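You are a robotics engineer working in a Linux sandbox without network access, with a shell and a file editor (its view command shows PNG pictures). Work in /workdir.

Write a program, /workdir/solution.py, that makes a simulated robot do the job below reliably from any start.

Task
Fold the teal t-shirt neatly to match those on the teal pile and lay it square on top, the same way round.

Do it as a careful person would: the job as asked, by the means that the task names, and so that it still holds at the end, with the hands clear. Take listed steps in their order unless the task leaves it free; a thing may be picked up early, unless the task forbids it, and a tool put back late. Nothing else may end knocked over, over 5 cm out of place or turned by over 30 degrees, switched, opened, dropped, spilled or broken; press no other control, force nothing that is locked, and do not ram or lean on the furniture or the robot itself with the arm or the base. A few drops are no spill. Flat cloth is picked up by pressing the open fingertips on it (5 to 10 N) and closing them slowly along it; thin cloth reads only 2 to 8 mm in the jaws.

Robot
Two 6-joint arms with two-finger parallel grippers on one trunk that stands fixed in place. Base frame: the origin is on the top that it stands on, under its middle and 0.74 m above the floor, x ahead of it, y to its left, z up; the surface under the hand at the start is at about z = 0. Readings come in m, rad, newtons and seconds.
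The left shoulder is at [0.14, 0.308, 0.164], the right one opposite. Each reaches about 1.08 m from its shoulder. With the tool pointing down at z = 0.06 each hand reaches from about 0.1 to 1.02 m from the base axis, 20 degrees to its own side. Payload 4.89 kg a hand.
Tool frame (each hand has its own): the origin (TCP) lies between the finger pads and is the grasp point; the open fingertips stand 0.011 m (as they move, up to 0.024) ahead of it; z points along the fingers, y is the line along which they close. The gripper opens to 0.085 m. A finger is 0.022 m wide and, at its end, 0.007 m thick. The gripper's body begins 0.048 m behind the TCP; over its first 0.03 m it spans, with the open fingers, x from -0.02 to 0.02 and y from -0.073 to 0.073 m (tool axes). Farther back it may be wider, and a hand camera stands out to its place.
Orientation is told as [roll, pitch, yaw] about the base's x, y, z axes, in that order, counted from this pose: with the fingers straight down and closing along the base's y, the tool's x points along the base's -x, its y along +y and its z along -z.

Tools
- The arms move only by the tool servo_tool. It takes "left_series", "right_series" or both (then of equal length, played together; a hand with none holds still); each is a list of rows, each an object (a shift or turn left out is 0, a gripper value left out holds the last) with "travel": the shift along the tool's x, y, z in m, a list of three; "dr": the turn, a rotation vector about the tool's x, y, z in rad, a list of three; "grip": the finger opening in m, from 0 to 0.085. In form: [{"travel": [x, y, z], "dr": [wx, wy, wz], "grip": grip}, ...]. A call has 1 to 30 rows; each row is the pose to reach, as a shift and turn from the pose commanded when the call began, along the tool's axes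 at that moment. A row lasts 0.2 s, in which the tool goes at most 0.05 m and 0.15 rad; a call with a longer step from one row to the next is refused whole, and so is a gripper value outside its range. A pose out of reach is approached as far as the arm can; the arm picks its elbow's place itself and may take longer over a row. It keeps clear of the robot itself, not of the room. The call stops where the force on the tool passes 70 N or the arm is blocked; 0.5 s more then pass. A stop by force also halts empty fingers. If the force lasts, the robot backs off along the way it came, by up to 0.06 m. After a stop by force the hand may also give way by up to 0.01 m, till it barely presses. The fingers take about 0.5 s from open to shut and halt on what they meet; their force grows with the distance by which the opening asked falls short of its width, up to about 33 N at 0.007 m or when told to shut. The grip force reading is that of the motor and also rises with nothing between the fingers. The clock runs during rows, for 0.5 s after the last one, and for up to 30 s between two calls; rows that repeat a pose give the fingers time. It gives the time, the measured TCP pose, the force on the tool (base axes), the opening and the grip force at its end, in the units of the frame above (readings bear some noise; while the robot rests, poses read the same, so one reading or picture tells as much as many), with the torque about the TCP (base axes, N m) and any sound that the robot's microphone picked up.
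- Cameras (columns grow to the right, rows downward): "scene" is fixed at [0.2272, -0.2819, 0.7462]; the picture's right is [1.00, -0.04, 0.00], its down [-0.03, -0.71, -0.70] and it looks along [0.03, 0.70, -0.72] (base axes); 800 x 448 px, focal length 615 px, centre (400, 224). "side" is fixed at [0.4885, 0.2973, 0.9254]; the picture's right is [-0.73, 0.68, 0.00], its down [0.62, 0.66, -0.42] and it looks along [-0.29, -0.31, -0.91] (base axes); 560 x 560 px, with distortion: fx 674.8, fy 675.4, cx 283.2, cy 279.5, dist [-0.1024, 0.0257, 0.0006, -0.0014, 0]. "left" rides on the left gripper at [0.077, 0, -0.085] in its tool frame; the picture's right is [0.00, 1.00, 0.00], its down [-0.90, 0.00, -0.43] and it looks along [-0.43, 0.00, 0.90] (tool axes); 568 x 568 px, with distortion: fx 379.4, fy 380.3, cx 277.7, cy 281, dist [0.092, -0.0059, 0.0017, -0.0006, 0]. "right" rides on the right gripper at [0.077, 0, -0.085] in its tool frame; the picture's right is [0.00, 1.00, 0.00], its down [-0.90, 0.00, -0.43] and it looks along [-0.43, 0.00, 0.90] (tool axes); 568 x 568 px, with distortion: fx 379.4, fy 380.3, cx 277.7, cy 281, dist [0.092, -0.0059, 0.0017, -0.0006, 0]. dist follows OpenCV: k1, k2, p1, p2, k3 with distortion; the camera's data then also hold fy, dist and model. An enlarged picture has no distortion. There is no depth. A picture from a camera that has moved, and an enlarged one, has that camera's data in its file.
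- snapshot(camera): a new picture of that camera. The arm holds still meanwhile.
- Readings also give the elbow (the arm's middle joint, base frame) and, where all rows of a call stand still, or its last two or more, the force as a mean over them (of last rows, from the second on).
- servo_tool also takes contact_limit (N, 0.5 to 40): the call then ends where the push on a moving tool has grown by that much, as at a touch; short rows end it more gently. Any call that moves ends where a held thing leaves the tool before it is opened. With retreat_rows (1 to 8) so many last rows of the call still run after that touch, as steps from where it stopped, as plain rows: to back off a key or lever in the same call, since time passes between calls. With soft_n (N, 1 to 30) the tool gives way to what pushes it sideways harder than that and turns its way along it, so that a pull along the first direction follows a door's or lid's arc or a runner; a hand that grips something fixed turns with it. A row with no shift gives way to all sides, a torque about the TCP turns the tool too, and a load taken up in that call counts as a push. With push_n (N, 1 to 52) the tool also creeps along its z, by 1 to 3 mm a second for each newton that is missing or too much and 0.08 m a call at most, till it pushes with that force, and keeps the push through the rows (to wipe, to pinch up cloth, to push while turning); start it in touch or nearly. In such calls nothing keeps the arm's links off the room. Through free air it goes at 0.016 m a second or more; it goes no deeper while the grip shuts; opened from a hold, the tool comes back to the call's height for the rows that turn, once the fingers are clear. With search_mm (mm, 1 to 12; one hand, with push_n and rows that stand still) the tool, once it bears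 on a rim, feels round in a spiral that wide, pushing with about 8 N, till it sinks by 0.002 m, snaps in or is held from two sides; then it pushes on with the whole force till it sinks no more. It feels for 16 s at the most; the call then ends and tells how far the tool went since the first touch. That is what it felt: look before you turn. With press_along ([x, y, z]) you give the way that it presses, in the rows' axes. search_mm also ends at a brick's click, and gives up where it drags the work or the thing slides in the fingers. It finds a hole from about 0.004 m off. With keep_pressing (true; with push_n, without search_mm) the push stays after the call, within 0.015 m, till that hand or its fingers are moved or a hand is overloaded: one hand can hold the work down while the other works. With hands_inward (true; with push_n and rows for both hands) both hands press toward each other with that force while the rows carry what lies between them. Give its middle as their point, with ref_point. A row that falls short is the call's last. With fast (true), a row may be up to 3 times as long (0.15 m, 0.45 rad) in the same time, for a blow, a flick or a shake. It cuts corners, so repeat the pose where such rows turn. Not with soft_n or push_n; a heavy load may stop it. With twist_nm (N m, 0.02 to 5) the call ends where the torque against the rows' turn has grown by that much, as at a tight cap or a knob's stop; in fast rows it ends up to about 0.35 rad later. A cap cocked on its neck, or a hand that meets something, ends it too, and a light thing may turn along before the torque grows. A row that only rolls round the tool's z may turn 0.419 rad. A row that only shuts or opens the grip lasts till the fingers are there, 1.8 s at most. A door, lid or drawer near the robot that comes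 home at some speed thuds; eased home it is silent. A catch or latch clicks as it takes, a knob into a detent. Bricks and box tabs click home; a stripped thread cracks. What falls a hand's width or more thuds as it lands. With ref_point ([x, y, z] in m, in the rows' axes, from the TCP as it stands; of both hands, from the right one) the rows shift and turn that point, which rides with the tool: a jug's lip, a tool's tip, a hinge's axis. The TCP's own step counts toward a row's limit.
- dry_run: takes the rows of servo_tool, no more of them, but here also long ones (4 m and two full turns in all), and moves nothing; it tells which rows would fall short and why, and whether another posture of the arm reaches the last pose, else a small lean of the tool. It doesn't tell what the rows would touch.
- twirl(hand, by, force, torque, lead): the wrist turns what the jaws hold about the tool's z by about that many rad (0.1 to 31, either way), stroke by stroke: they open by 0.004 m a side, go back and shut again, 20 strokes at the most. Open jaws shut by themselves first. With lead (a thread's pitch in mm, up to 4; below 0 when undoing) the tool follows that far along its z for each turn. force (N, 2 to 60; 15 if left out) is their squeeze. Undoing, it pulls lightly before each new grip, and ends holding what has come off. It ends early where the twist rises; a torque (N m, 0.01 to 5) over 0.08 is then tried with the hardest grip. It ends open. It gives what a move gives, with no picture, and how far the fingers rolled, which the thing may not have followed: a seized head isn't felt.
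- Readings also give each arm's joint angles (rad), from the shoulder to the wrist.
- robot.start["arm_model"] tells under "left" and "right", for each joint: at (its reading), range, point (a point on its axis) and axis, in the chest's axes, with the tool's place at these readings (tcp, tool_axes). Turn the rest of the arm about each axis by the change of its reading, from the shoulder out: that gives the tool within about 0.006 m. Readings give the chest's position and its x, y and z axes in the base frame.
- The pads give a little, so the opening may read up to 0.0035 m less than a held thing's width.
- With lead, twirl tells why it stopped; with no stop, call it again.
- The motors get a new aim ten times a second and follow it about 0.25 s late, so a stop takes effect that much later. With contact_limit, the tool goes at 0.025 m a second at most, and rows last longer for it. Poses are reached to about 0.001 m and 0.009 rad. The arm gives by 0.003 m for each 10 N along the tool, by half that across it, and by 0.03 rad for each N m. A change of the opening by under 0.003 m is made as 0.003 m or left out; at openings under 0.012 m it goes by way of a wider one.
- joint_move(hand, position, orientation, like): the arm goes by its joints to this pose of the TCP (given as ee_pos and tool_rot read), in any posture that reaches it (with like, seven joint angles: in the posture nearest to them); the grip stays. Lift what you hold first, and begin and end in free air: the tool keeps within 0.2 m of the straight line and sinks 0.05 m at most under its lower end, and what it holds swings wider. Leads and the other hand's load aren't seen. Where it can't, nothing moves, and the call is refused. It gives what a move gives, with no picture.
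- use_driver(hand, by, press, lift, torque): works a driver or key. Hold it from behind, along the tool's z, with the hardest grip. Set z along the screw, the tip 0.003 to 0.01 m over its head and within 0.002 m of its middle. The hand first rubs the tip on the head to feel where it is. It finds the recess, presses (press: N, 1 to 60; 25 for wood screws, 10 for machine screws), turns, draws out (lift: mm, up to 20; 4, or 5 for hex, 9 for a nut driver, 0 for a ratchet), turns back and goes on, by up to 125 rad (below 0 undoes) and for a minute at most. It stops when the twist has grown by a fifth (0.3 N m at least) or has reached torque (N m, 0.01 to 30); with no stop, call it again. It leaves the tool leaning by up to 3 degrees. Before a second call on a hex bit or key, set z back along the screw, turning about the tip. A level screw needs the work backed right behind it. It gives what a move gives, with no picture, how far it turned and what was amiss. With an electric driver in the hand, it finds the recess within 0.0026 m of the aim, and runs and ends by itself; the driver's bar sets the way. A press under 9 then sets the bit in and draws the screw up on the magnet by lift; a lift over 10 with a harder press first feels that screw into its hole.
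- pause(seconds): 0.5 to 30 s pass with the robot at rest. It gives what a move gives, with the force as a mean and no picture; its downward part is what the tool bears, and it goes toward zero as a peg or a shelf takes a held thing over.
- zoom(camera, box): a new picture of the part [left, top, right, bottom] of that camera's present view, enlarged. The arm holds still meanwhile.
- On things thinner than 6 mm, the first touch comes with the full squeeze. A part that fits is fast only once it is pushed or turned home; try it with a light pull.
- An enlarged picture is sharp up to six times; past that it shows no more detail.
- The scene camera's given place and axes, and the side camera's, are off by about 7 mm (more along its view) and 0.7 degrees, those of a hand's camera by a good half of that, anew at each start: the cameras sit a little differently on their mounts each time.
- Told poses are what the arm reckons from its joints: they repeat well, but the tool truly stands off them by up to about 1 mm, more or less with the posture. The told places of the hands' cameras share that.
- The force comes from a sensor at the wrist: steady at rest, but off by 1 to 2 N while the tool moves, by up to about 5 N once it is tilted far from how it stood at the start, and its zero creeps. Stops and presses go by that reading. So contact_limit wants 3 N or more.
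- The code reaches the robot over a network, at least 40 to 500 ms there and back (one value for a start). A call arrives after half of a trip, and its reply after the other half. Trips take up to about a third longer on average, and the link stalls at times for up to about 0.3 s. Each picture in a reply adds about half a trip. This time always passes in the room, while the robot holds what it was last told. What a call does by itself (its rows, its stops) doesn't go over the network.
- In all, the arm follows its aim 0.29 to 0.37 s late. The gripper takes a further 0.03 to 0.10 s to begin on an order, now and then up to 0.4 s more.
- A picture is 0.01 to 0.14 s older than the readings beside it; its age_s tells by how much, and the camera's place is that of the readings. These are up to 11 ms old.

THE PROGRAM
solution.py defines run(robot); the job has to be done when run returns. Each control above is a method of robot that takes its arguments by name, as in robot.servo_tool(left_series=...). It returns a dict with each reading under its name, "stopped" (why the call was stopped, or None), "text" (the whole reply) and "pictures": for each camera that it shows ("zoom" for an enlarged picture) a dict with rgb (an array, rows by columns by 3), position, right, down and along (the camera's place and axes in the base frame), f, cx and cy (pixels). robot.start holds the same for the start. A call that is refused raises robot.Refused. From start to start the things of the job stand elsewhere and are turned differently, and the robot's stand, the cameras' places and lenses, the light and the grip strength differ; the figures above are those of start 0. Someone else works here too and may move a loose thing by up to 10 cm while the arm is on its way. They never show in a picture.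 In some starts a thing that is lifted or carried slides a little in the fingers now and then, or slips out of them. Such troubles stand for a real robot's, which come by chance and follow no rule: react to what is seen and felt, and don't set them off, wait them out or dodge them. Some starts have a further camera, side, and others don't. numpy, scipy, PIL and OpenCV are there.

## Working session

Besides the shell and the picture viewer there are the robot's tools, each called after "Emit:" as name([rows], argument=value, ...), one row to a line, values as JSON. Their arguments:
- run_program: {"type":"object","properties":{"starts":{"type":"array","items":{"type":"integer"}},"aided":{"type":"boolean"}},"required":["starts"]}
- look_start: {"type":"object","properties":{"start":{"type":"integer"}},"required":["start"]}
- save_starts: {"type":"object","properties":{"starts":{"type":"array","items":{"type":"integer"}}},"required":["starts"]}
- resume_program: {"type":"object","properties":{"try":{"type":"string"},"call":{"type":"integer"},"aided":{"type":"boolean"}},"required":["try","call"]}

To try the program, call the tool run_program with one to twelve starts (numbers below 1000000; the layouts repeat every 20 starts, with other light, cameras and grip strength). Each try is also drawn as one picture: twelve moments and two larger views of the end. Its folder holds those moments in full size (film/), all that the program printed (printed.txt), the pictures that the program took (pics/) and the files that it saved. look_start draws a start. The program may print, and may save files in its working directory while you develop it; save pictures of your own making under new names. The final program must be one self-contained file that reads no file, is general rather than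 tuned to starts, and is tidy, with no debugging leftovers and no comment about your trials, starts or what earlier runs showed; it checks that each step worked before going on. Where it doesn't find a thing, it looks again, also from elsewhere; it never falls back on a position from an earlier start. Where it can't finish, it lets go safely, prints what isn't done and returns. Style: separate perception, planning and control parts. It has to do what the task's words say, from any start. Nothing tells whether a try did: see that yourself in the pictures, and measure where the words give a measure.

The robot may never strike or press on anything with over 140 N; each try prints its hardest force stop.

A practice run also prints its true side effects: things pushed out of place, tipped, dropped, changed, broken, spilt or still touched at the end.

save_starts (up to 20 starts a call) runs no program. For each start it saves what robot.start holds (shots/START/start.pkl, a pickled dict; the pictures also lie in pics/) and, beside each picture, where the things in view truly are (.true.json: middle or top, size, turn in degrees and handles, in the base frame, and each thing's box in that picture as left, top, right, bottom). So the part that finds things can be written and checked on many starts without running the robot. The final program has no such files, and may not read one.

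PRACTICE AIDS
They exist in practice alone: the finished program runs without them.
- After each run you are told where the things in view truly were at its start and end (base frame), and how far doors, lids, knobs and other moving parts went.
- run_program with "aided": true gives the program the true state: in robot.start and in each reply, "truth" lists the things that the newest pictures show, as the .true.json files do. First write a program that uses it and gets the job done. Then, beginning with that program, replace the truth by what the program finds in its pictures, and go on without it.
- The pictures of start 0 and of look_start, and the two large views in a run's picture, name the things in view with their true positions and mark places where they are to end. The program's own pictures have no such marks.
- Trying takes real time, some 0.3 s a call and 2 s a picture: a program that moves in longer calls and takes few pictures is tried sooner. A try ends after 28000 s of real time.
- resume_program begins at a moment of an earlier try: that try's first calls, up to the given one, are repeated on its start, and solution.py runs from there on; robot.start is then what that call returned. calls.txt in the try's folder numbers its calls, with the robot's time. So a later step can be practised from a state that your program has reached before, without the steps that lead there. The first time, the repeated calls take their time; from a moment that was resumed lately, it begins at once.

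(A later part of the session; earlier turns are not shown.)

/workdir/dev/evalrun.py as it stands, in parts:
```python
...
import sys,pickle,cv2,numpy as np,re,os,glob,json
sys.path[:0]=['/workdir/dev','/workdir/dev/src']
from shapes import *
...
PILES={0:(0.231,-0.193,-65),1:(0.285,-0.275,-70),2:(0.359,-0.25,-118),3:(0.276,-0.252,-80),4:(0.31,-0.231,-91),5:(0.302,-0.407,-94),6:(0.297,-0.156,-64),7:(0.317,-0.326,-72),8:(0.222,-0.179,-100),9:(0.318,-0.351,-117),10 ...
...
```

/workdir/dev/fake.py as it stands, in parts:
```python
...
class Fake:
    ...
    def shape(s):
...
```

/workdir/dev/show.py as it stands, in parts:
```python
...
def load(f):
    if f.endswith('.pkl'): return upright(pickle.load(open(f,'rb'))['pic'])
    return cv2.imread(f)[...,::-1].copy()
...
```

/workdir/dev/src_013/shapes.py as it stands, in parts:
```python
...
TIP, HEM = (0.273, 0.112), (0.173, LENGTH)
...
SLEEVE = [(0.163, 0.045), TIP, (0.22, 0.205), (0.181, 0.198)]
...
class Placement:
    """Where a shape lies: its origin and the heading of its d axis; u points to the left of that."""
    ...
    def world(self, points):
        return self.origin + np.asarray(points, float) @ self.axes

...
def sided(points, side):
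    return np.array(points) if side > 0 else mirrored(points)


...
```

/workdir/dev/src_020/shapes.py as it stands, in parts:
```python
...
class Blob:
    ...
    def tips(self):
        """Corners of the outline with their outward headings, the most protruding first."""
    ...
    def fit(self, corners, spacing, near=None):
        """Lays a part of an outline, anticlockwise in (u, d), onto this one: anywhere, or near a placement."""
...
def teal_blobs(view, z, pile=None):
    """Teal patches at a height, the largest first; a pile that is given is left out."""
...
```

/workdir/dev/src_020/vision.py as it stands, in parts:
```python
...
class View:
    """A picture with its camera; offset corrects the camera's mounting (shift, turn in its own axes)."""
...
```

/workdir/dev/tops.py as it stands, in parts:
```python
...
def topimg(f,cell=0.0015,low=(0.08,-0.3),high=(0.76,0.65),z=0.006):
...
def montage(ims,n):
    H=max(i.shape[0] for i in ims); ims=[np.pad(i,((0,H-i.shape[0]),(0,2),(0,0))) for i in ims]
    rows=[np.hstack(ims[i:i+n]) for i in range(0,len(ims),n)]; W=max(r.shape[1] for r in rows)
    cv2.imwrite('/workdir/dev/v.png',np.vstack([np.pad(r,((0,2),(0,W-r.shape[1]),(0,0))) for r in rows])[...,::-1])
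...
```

View /workdir/dev/v.png

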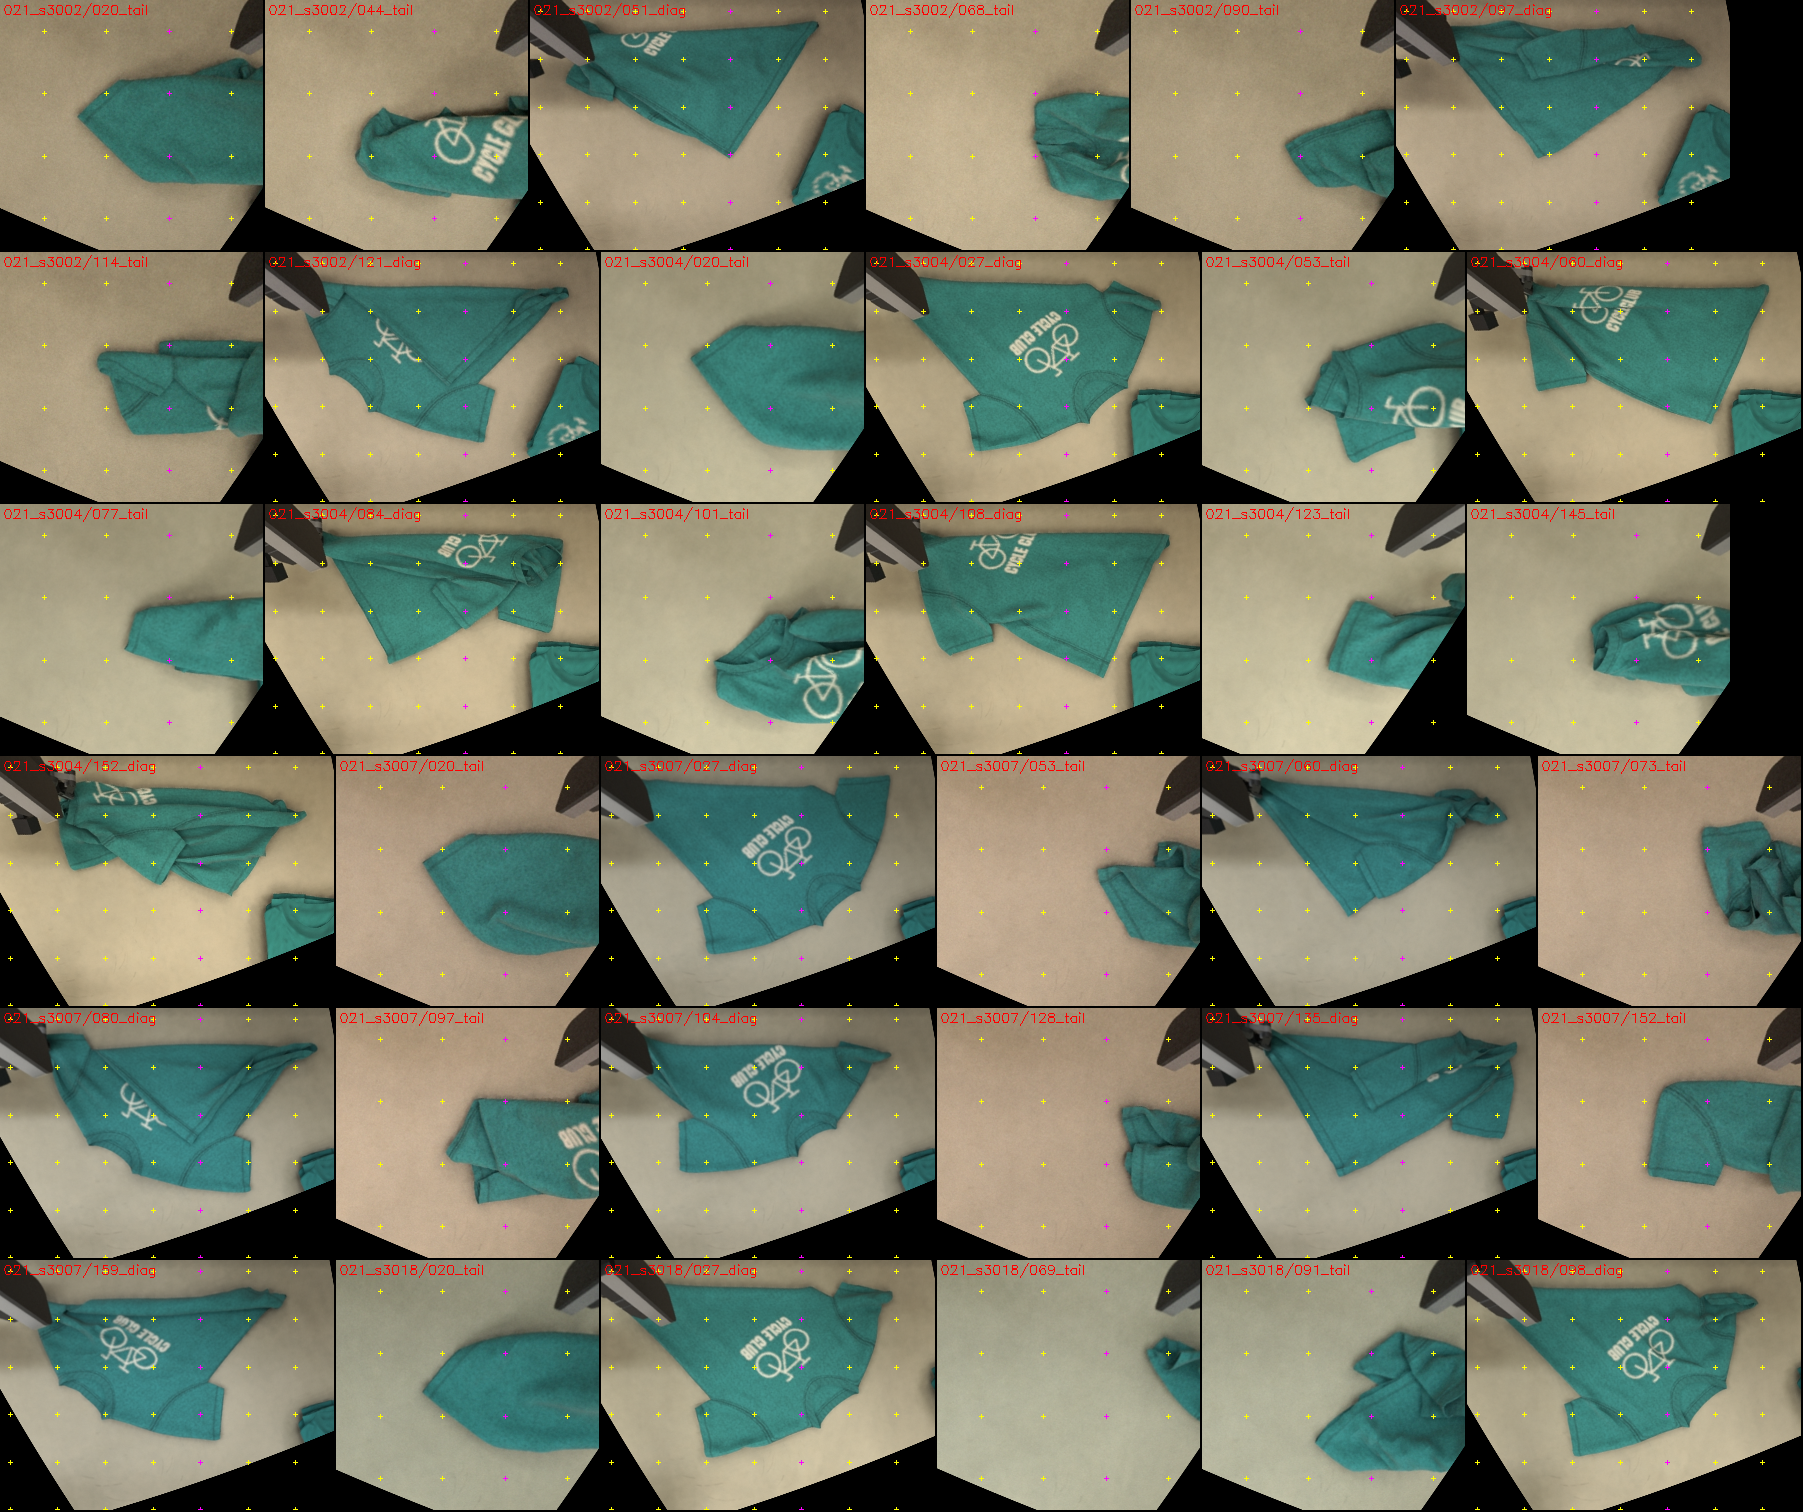

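```bash
cd /workdir; python - <<'EOF'
import glob,re,numpy as np
S={2:[],3:[]};PI=[]
for f in sorted(glob.glob('runs/01[6-9]_*/log.txt')+glob.glob('runs/021_*/log.txt')):
    t=open(f).read().split('DROP')[0]
    for m in re.finditer(r'bundle stage (\d) \[(.*?)\] \[(.*?)\]',t):
        if int(m[1]) in S: S[int(m[1])].append([*eval(m[3]),eval(m[2])[3]])
    for m in re.finditer(r'piled (\w+) (\S+) (\S+)',t): PI.append((float(m[2]),float(m[3])))
np.set_printoptions(precision=3,suppress=True)
for k,v in S.items(): print(k,len(v)); print(np.percentile(v,[0,5,50,95,100],axis=0).T)
print(len(PI)); print(np.percentile(PI,[0,5,50,95,100],axis=0).T)
EOF
cat > dev/chk_sleeve.py <<'EOF'
import sys,glob,pickle; sys.path[:0]=['/workdir/dev','/workdir/dev/src']
from tops import *
from shapes import *
from evalrun import PILES
PART=[(0.19,0.061)]+SLEEVE[1:]+[(0.18,0.24)]
ims=[]
for f in sys.argv[2:]:
    d=pickle.load(open(f,'rb')); k=int(f.split('start')[1].split('/')[0]); x,y,a=PILES[k%20]
    B=teal_blobs(View(d['pic'],d['offset']),0.005,Placement((x,y),np.radians(a-90)))
    if not B: continue
    b=B[0]; fits={s:b.fit(sided(PART,s),0.004) for s in (1,-1)}; s=max(fits,key=lambda s:fits[s].score); p=fits[s]
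    print(f[5:],s,'%.2f %.2f'%(p.score,fits[-s].score))
    lo=np.array((0.2,-0.28)); c=0.0024; im=topimg(f,c,lo,(0.725,0.5)); H,W=im.shape[:2]
    q=(p.world(sided(PART,s))-lo)/c; cv2.polylines(im,[np.int32(np.c_[W-1-q[:,1],H-1-q[:,0]])],False,(255,0,255),1)
    cv2.putText(im,'%d %.2f %.2f'%(s,p.score,fits[-s].score),(3,H-5),0,0.5,(255,255,0),1); ims.append(im)
montage(ims,int(sys.argv[1]))
EOF
python dev/chk_sleeve.py 5 runs/021_start30{02,04,07,18}/*diag.pkl runs/021_start3013/*shirt2.pkl > /dev/null; cp dev/v.png dev/v1.png; python dev/chk_sleeve.py 8 runs/01[789]_*/01?_shirt0.pkl runs/021*/*_shirt0.pkl | sort -k3 -r | head -12
```

```text
2 39
[[0.202 0.203 0.208 0.214 0.218]
 [0.472 0.475 0.485 0.489 0.495]
 [0.896 0.906 0.919 0.935 0.938]]
3 39
[[0.202 0.208 0.212 0.221 0.226]
 [0.233 0.236 0.252 0.26  0.268]
 [0.889 0.895 0.912 0.944 0.95 ]]
35
[[0.002 0.004 0.007 0.014 0.019]
 [0.917 0.946 0.974 0.984 0.989]]
021_start3002/125_shirt0.pkl -1 0.97 0.74
021_start3007/084_shirt0.pkl -1 0.94 0.73
021_start3007/087_shirt0.pkl -1 0.92 0.73
021_start3004/038_shirt0.pkl 1 0.87 0.70
021_start3002/032_shirt0.pkl 1 0.81 0.69
021_start3004/041_shirt0.pkl 1 0.79 0.71
021_start3002/029_shirt0.pkl 1 0.77 0.65
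021_start3004/133_shirt0.pkl -1 0.76 0.72
019_start1305/012_shirt0.pkl 1 0.76 0.68
018_start1005/012_shirt0.pkl 1 0.76 0.68
021_start3018/012_shirt0.pkl 1 0.76 0.67
019_start1412/012_shirt0.pkl 1 0.76 0.67
```

View /workdir/dev/v1.png

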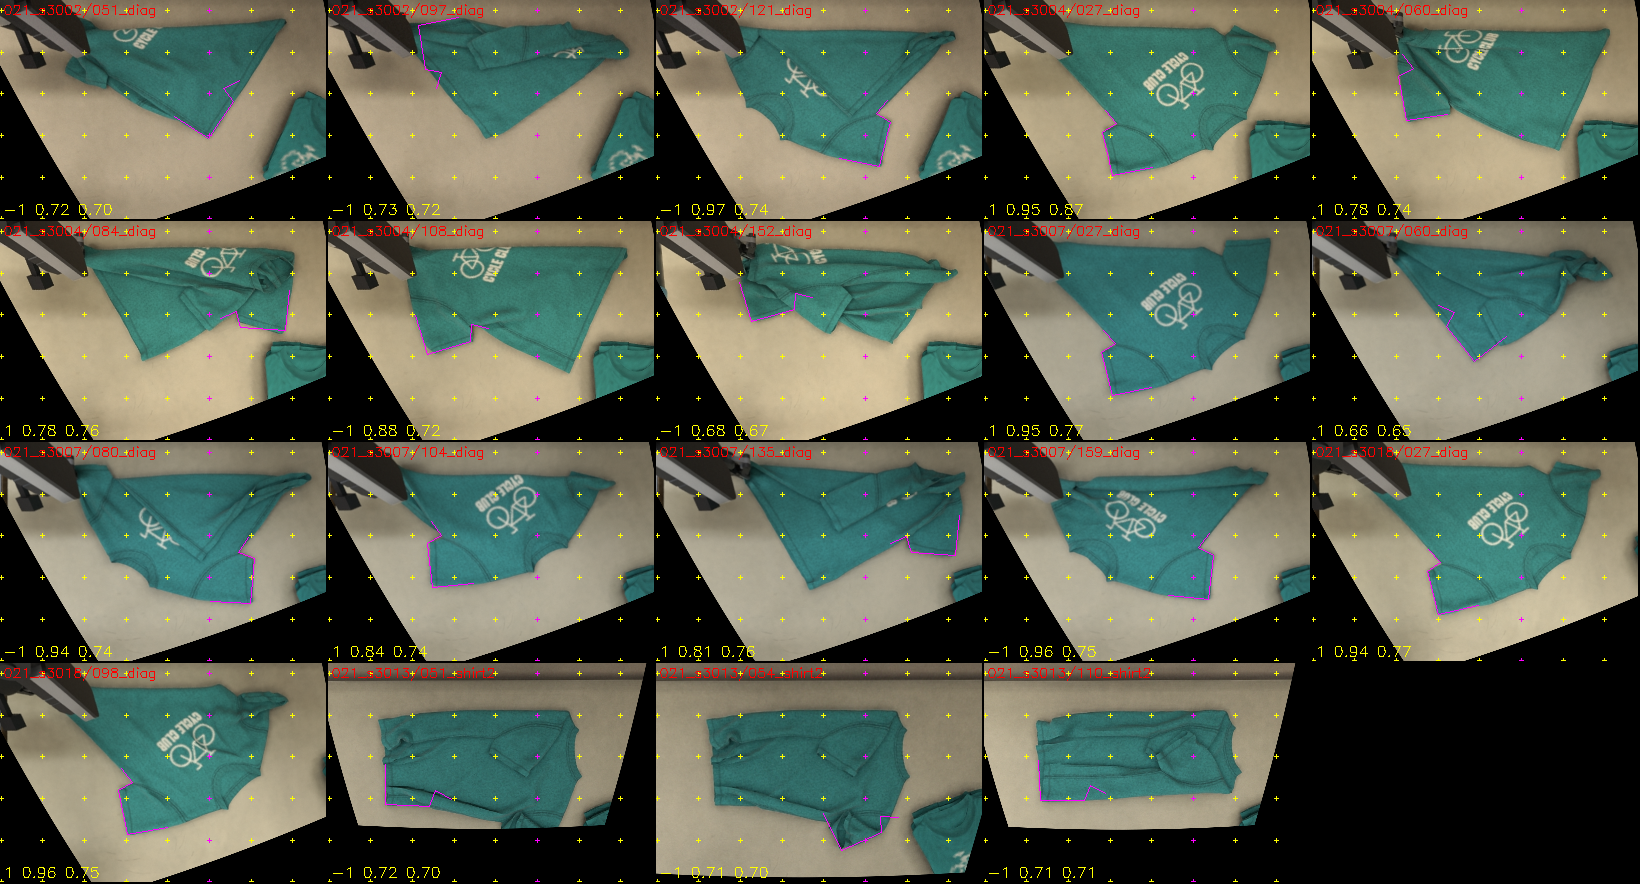

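```bash
cd /workdir; cat > dev/chk_sleeve2.py <<'EOF'
import sys,glob,pickle; sys.path[:0]=['/workdir/dev','/workdir/dev/src']
from shapes import *
from evalrun import PILES
PARTS={'A':[(0.19,0.061)]+SLEEVE[1:]+[(0.18,0.24)],'B':[(0.19,0.061)]+SLEEVE[1:],'C':[(0.21,0.074)]+SLEEVE[1:],'D':SLEEVE,'E':[(0.21,0.074)]+SLEEVE[1:]+[(0.18,0.215)]}
def blob(f):
    d=pickle.load(open(f,'rb')); k=int(f.split('start')[1].split('/')[0]); x,y,a=PILES[k%20]
    return teal_blobs(View(d['pic'],d['offset']),0.005,Placement((x,y),np.radians(a-90)))[0]
def best(b,P):
    fits={s:b.fit(sided(P,s),0.004) for s in (1,-1)}; s=max(fits,key=lambda s:fits[s].score); return fits[s],s
for f in sorted(glob.glob('runs/021_start300[247]/*diag.pkl'))+sorted(glob.glob('runs/021_start3013/*shirt2.pkl'))+sorted(glob.glob('runs/021_*/012_shirt0.pkl')):
    b=blob(f); t=b.tips()[0].place
    print(f[14:],'%.3f'%b.area,*['%s %2d %.2f d%.2f |'%(n,s,p.score,np.linalg.norm(p.world(sided([TIP],s))[0]-t)) for n,P in PARTS.items() for p,s in [best(b,P)]])
EOF
python dev/chk_sleeve2.py
```

```text
3002/051_diag.pkl 0.080 A -1 0.72 d0.38 | B -1 0.85 d0.38 | C -1 0.83 d0.38 | D  1 0.84 d0.38 | E -1 0.77 d0.38 |
3002/097_diag.pkl 0.083 A -1 0.73 d0.51 | B -1 0.80 d0.51 | C  1 0.78 d0.51 | D -1 0.76 d0.51 | E -1 0.73 d0.51 |
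3002/121_diag.pkl 0.108 A -1 0.97 d0.36 | B -1 0.97 d0.36 | C -1 0.97 d0.36 | D -1 0.97 d0.36 | E -1 0.96 d0.36 |
3004/027_diag.pkl 0.120 A  1 0.95 d0.38 | B  1 0.95 d0.38 | C  1 0.95 d0.38 | D  1 0.95 d0.38 | E  1 0.94 d0.38 |
3004/060_diag.pkl 0.100 A  1 0.78 d0.53 | B -1 0.88 d0.53 | C -1 0.87 d0.53 | D -1 0.89 d0.53 | E  1 0.81 d0.53 |
3004/084_diag.pkl 0.089 A  1 0.78 d0.51 | B  1 0.88 d0.51 | C  1 0.89 d0.51 | D  1 0.88 d0.51 | E  1 0.83 d0.51 |
3004/108_diag.pkl 0.107 A -1 0.88 d0.54 | B -1 0.90 d0.54 | C -1 0.89 d0.54 | D -1 0.91 d0.54 | E -1 0.88 d0.54 |
3004/152_diag.pkl 0.077 A -1 0.68 d0.51 | B -1 0.81 d0.51 | C -1 0.82 d0.51 | D  1 0.71 d0.51 | E -1 0.76 d0.51 |
3007/027_diag.pkl 0.123 A  1 0.95 d0.53 | B  1 0.95 d0.53 | C  1 0.94 d0.53 | D  1 0.95 d0.53 | E  1 0.94 d0.53 |
3007/060_diag.pkl 0.076 A  1 0.66 d0.39 | B  1 0.78 d0.39 | C  1 0.84 d0.39 | D -1 0.76 d0.48 | E  1 0.78 d0.39 |
3007/080_diag.pkl 0.110 A -1 0.94 d0.34 | B -1 0.94 d0.34 | C -1 0.95 d0.34 | D -1 0.93 d0.34 | E -1 0.96 d0.34 |
3007/104_diag.pkl 0.087 A  1 0.84 d0.50 | B  1 0.92 d0.50 | C  1 0.92 d0.50 | D  1 0.92 d0.50 | E  1 0.88 d0.50 |
3007/135_diag.pkl 0.102 A  1 0.81 d0.54 | B  1 0.92 d0.53 | C  1 0.91 d0.53 | D  1 0.92 d0.53 | E  1 0.85 d0.54 |
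3007/159_diag.pkl 0.097 A -1 0.96 d0.33 | B -1 0.97 d0.33 | C -1 0.97 d0.33 | D -1 0.96 d0.33 | E -1 0.96 d0.33 |
3013/051_shirt2.pkl 0.114 A -1 0.72 d0.20 | B  1 0.84 d0.00 | C  1 0.84 d0.00 | D -1 0.84 d0.20 | E  1 0.78 d0.00 |
3013/054_shirt2.pkl 0.118 A -1 0.71 d0.45 | B  1 0.85 d0.00 | C  1 0.84 d0.00 | D  1 0.85 d0.00 | E -1 0.80 d0.45 |
3013/110_shirt2.pkl 0.094 A -1 0.71 d0.01 | B -1 0.85 d0.01 | C -1 0.83 d0.01 | D  1 0.86 d0.01 | E  1 0.77 d0.01 |
3000/012_shirt0.pkl 0.034 A  1 0.72 d0.20 | B  1 0.81 d0.20 | C  1 0.80 d0.20 | D  1 0.74 d0.20 | E -1 0.79 d0.29 |
3001/012_shirt0.pkl 0.034 A  1 0.73 d0.20 | B  1 0.83 d0.20 | C  1 0.82 d0.20 | D  1 0.75 d0.20 | E  1 0.80 d0.20 |
3002/012_shirt0.pkl 0.034 A  1 0.73 d0.20 | B  1 0.83 d0.20 | C  1 0.82 d0.20 | D  1 0.75 d0.20 | E  1 0.80 d0.20 |
3004/012_shirt0.pkl 0.034 A  1 0.72 d0.20 | B  1 0.83 d0.20 | C  1 0.81 d0.21 | D  1 0.75 d0.20 | E  1 0.80 d0.21 |
3006/012_shirt0.pkl 0.034 A  1 0.71 d0.20 | B  1 0.81 d0.20 | C -1 0.80 d0.29 | D  1 0.73 d0.20 | E -1 0.79 d0.29 |
3007/012_shirt0.pkl 0.035 A  1 0.75 d0.21 | B  1 0.84 d0.21 | C  1 0.83 d0.21 | D  1 0.76 d0.21 | E  1 0.80 d0.21 |
3009/012_shirt0.pkl 0.035 A  1 0.74 d0.21 | B  1 0.83 d0.21 | C  1 0.82 d0.21 | D  1 0.75 d0.21 | E  1 0.80 d0.21 |
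3011/012_shirt0.pkl 0.034 A  1 0.74 d0.20 | B  1 0.83 d0.20 | C  1 0.82 d0.20 | D  1 0.75 d0.20 | E  1 0.81 d0.20 |
3013/012_shirt0.pkl 0.035 A  1 0.74 d0.21 | B  1 0.84 d0.21 | C  1 0.82 d0.21 | D  1 0.76 d0.21 | E  1 0.81 d0.21 |
3014/012_shirt0.pkl 0.035 A  1 0.74 d0.21 | B  1 0.83 d0.21 | C  1 0.82 d0.21 | D  1 0.75 d0.21 | E  1 0.80 d0.21 |
3018/012_shirt0.pkl 0.035 A  1 0.76 d0.21 | B  1 0.85 d0.21 | C  1 0.84 d0.21 | D  1 0.77 d0.21 | E  1 0.81 d0.21 |
3019/012_shirt0.pkl 0.034 A  1 0.70 d0.20 | B  1 0.81 d0.20 | C  1 0.80 d0.20 | D  1 0.73 d0.20 | E -1 0.79 d0.28 |
```

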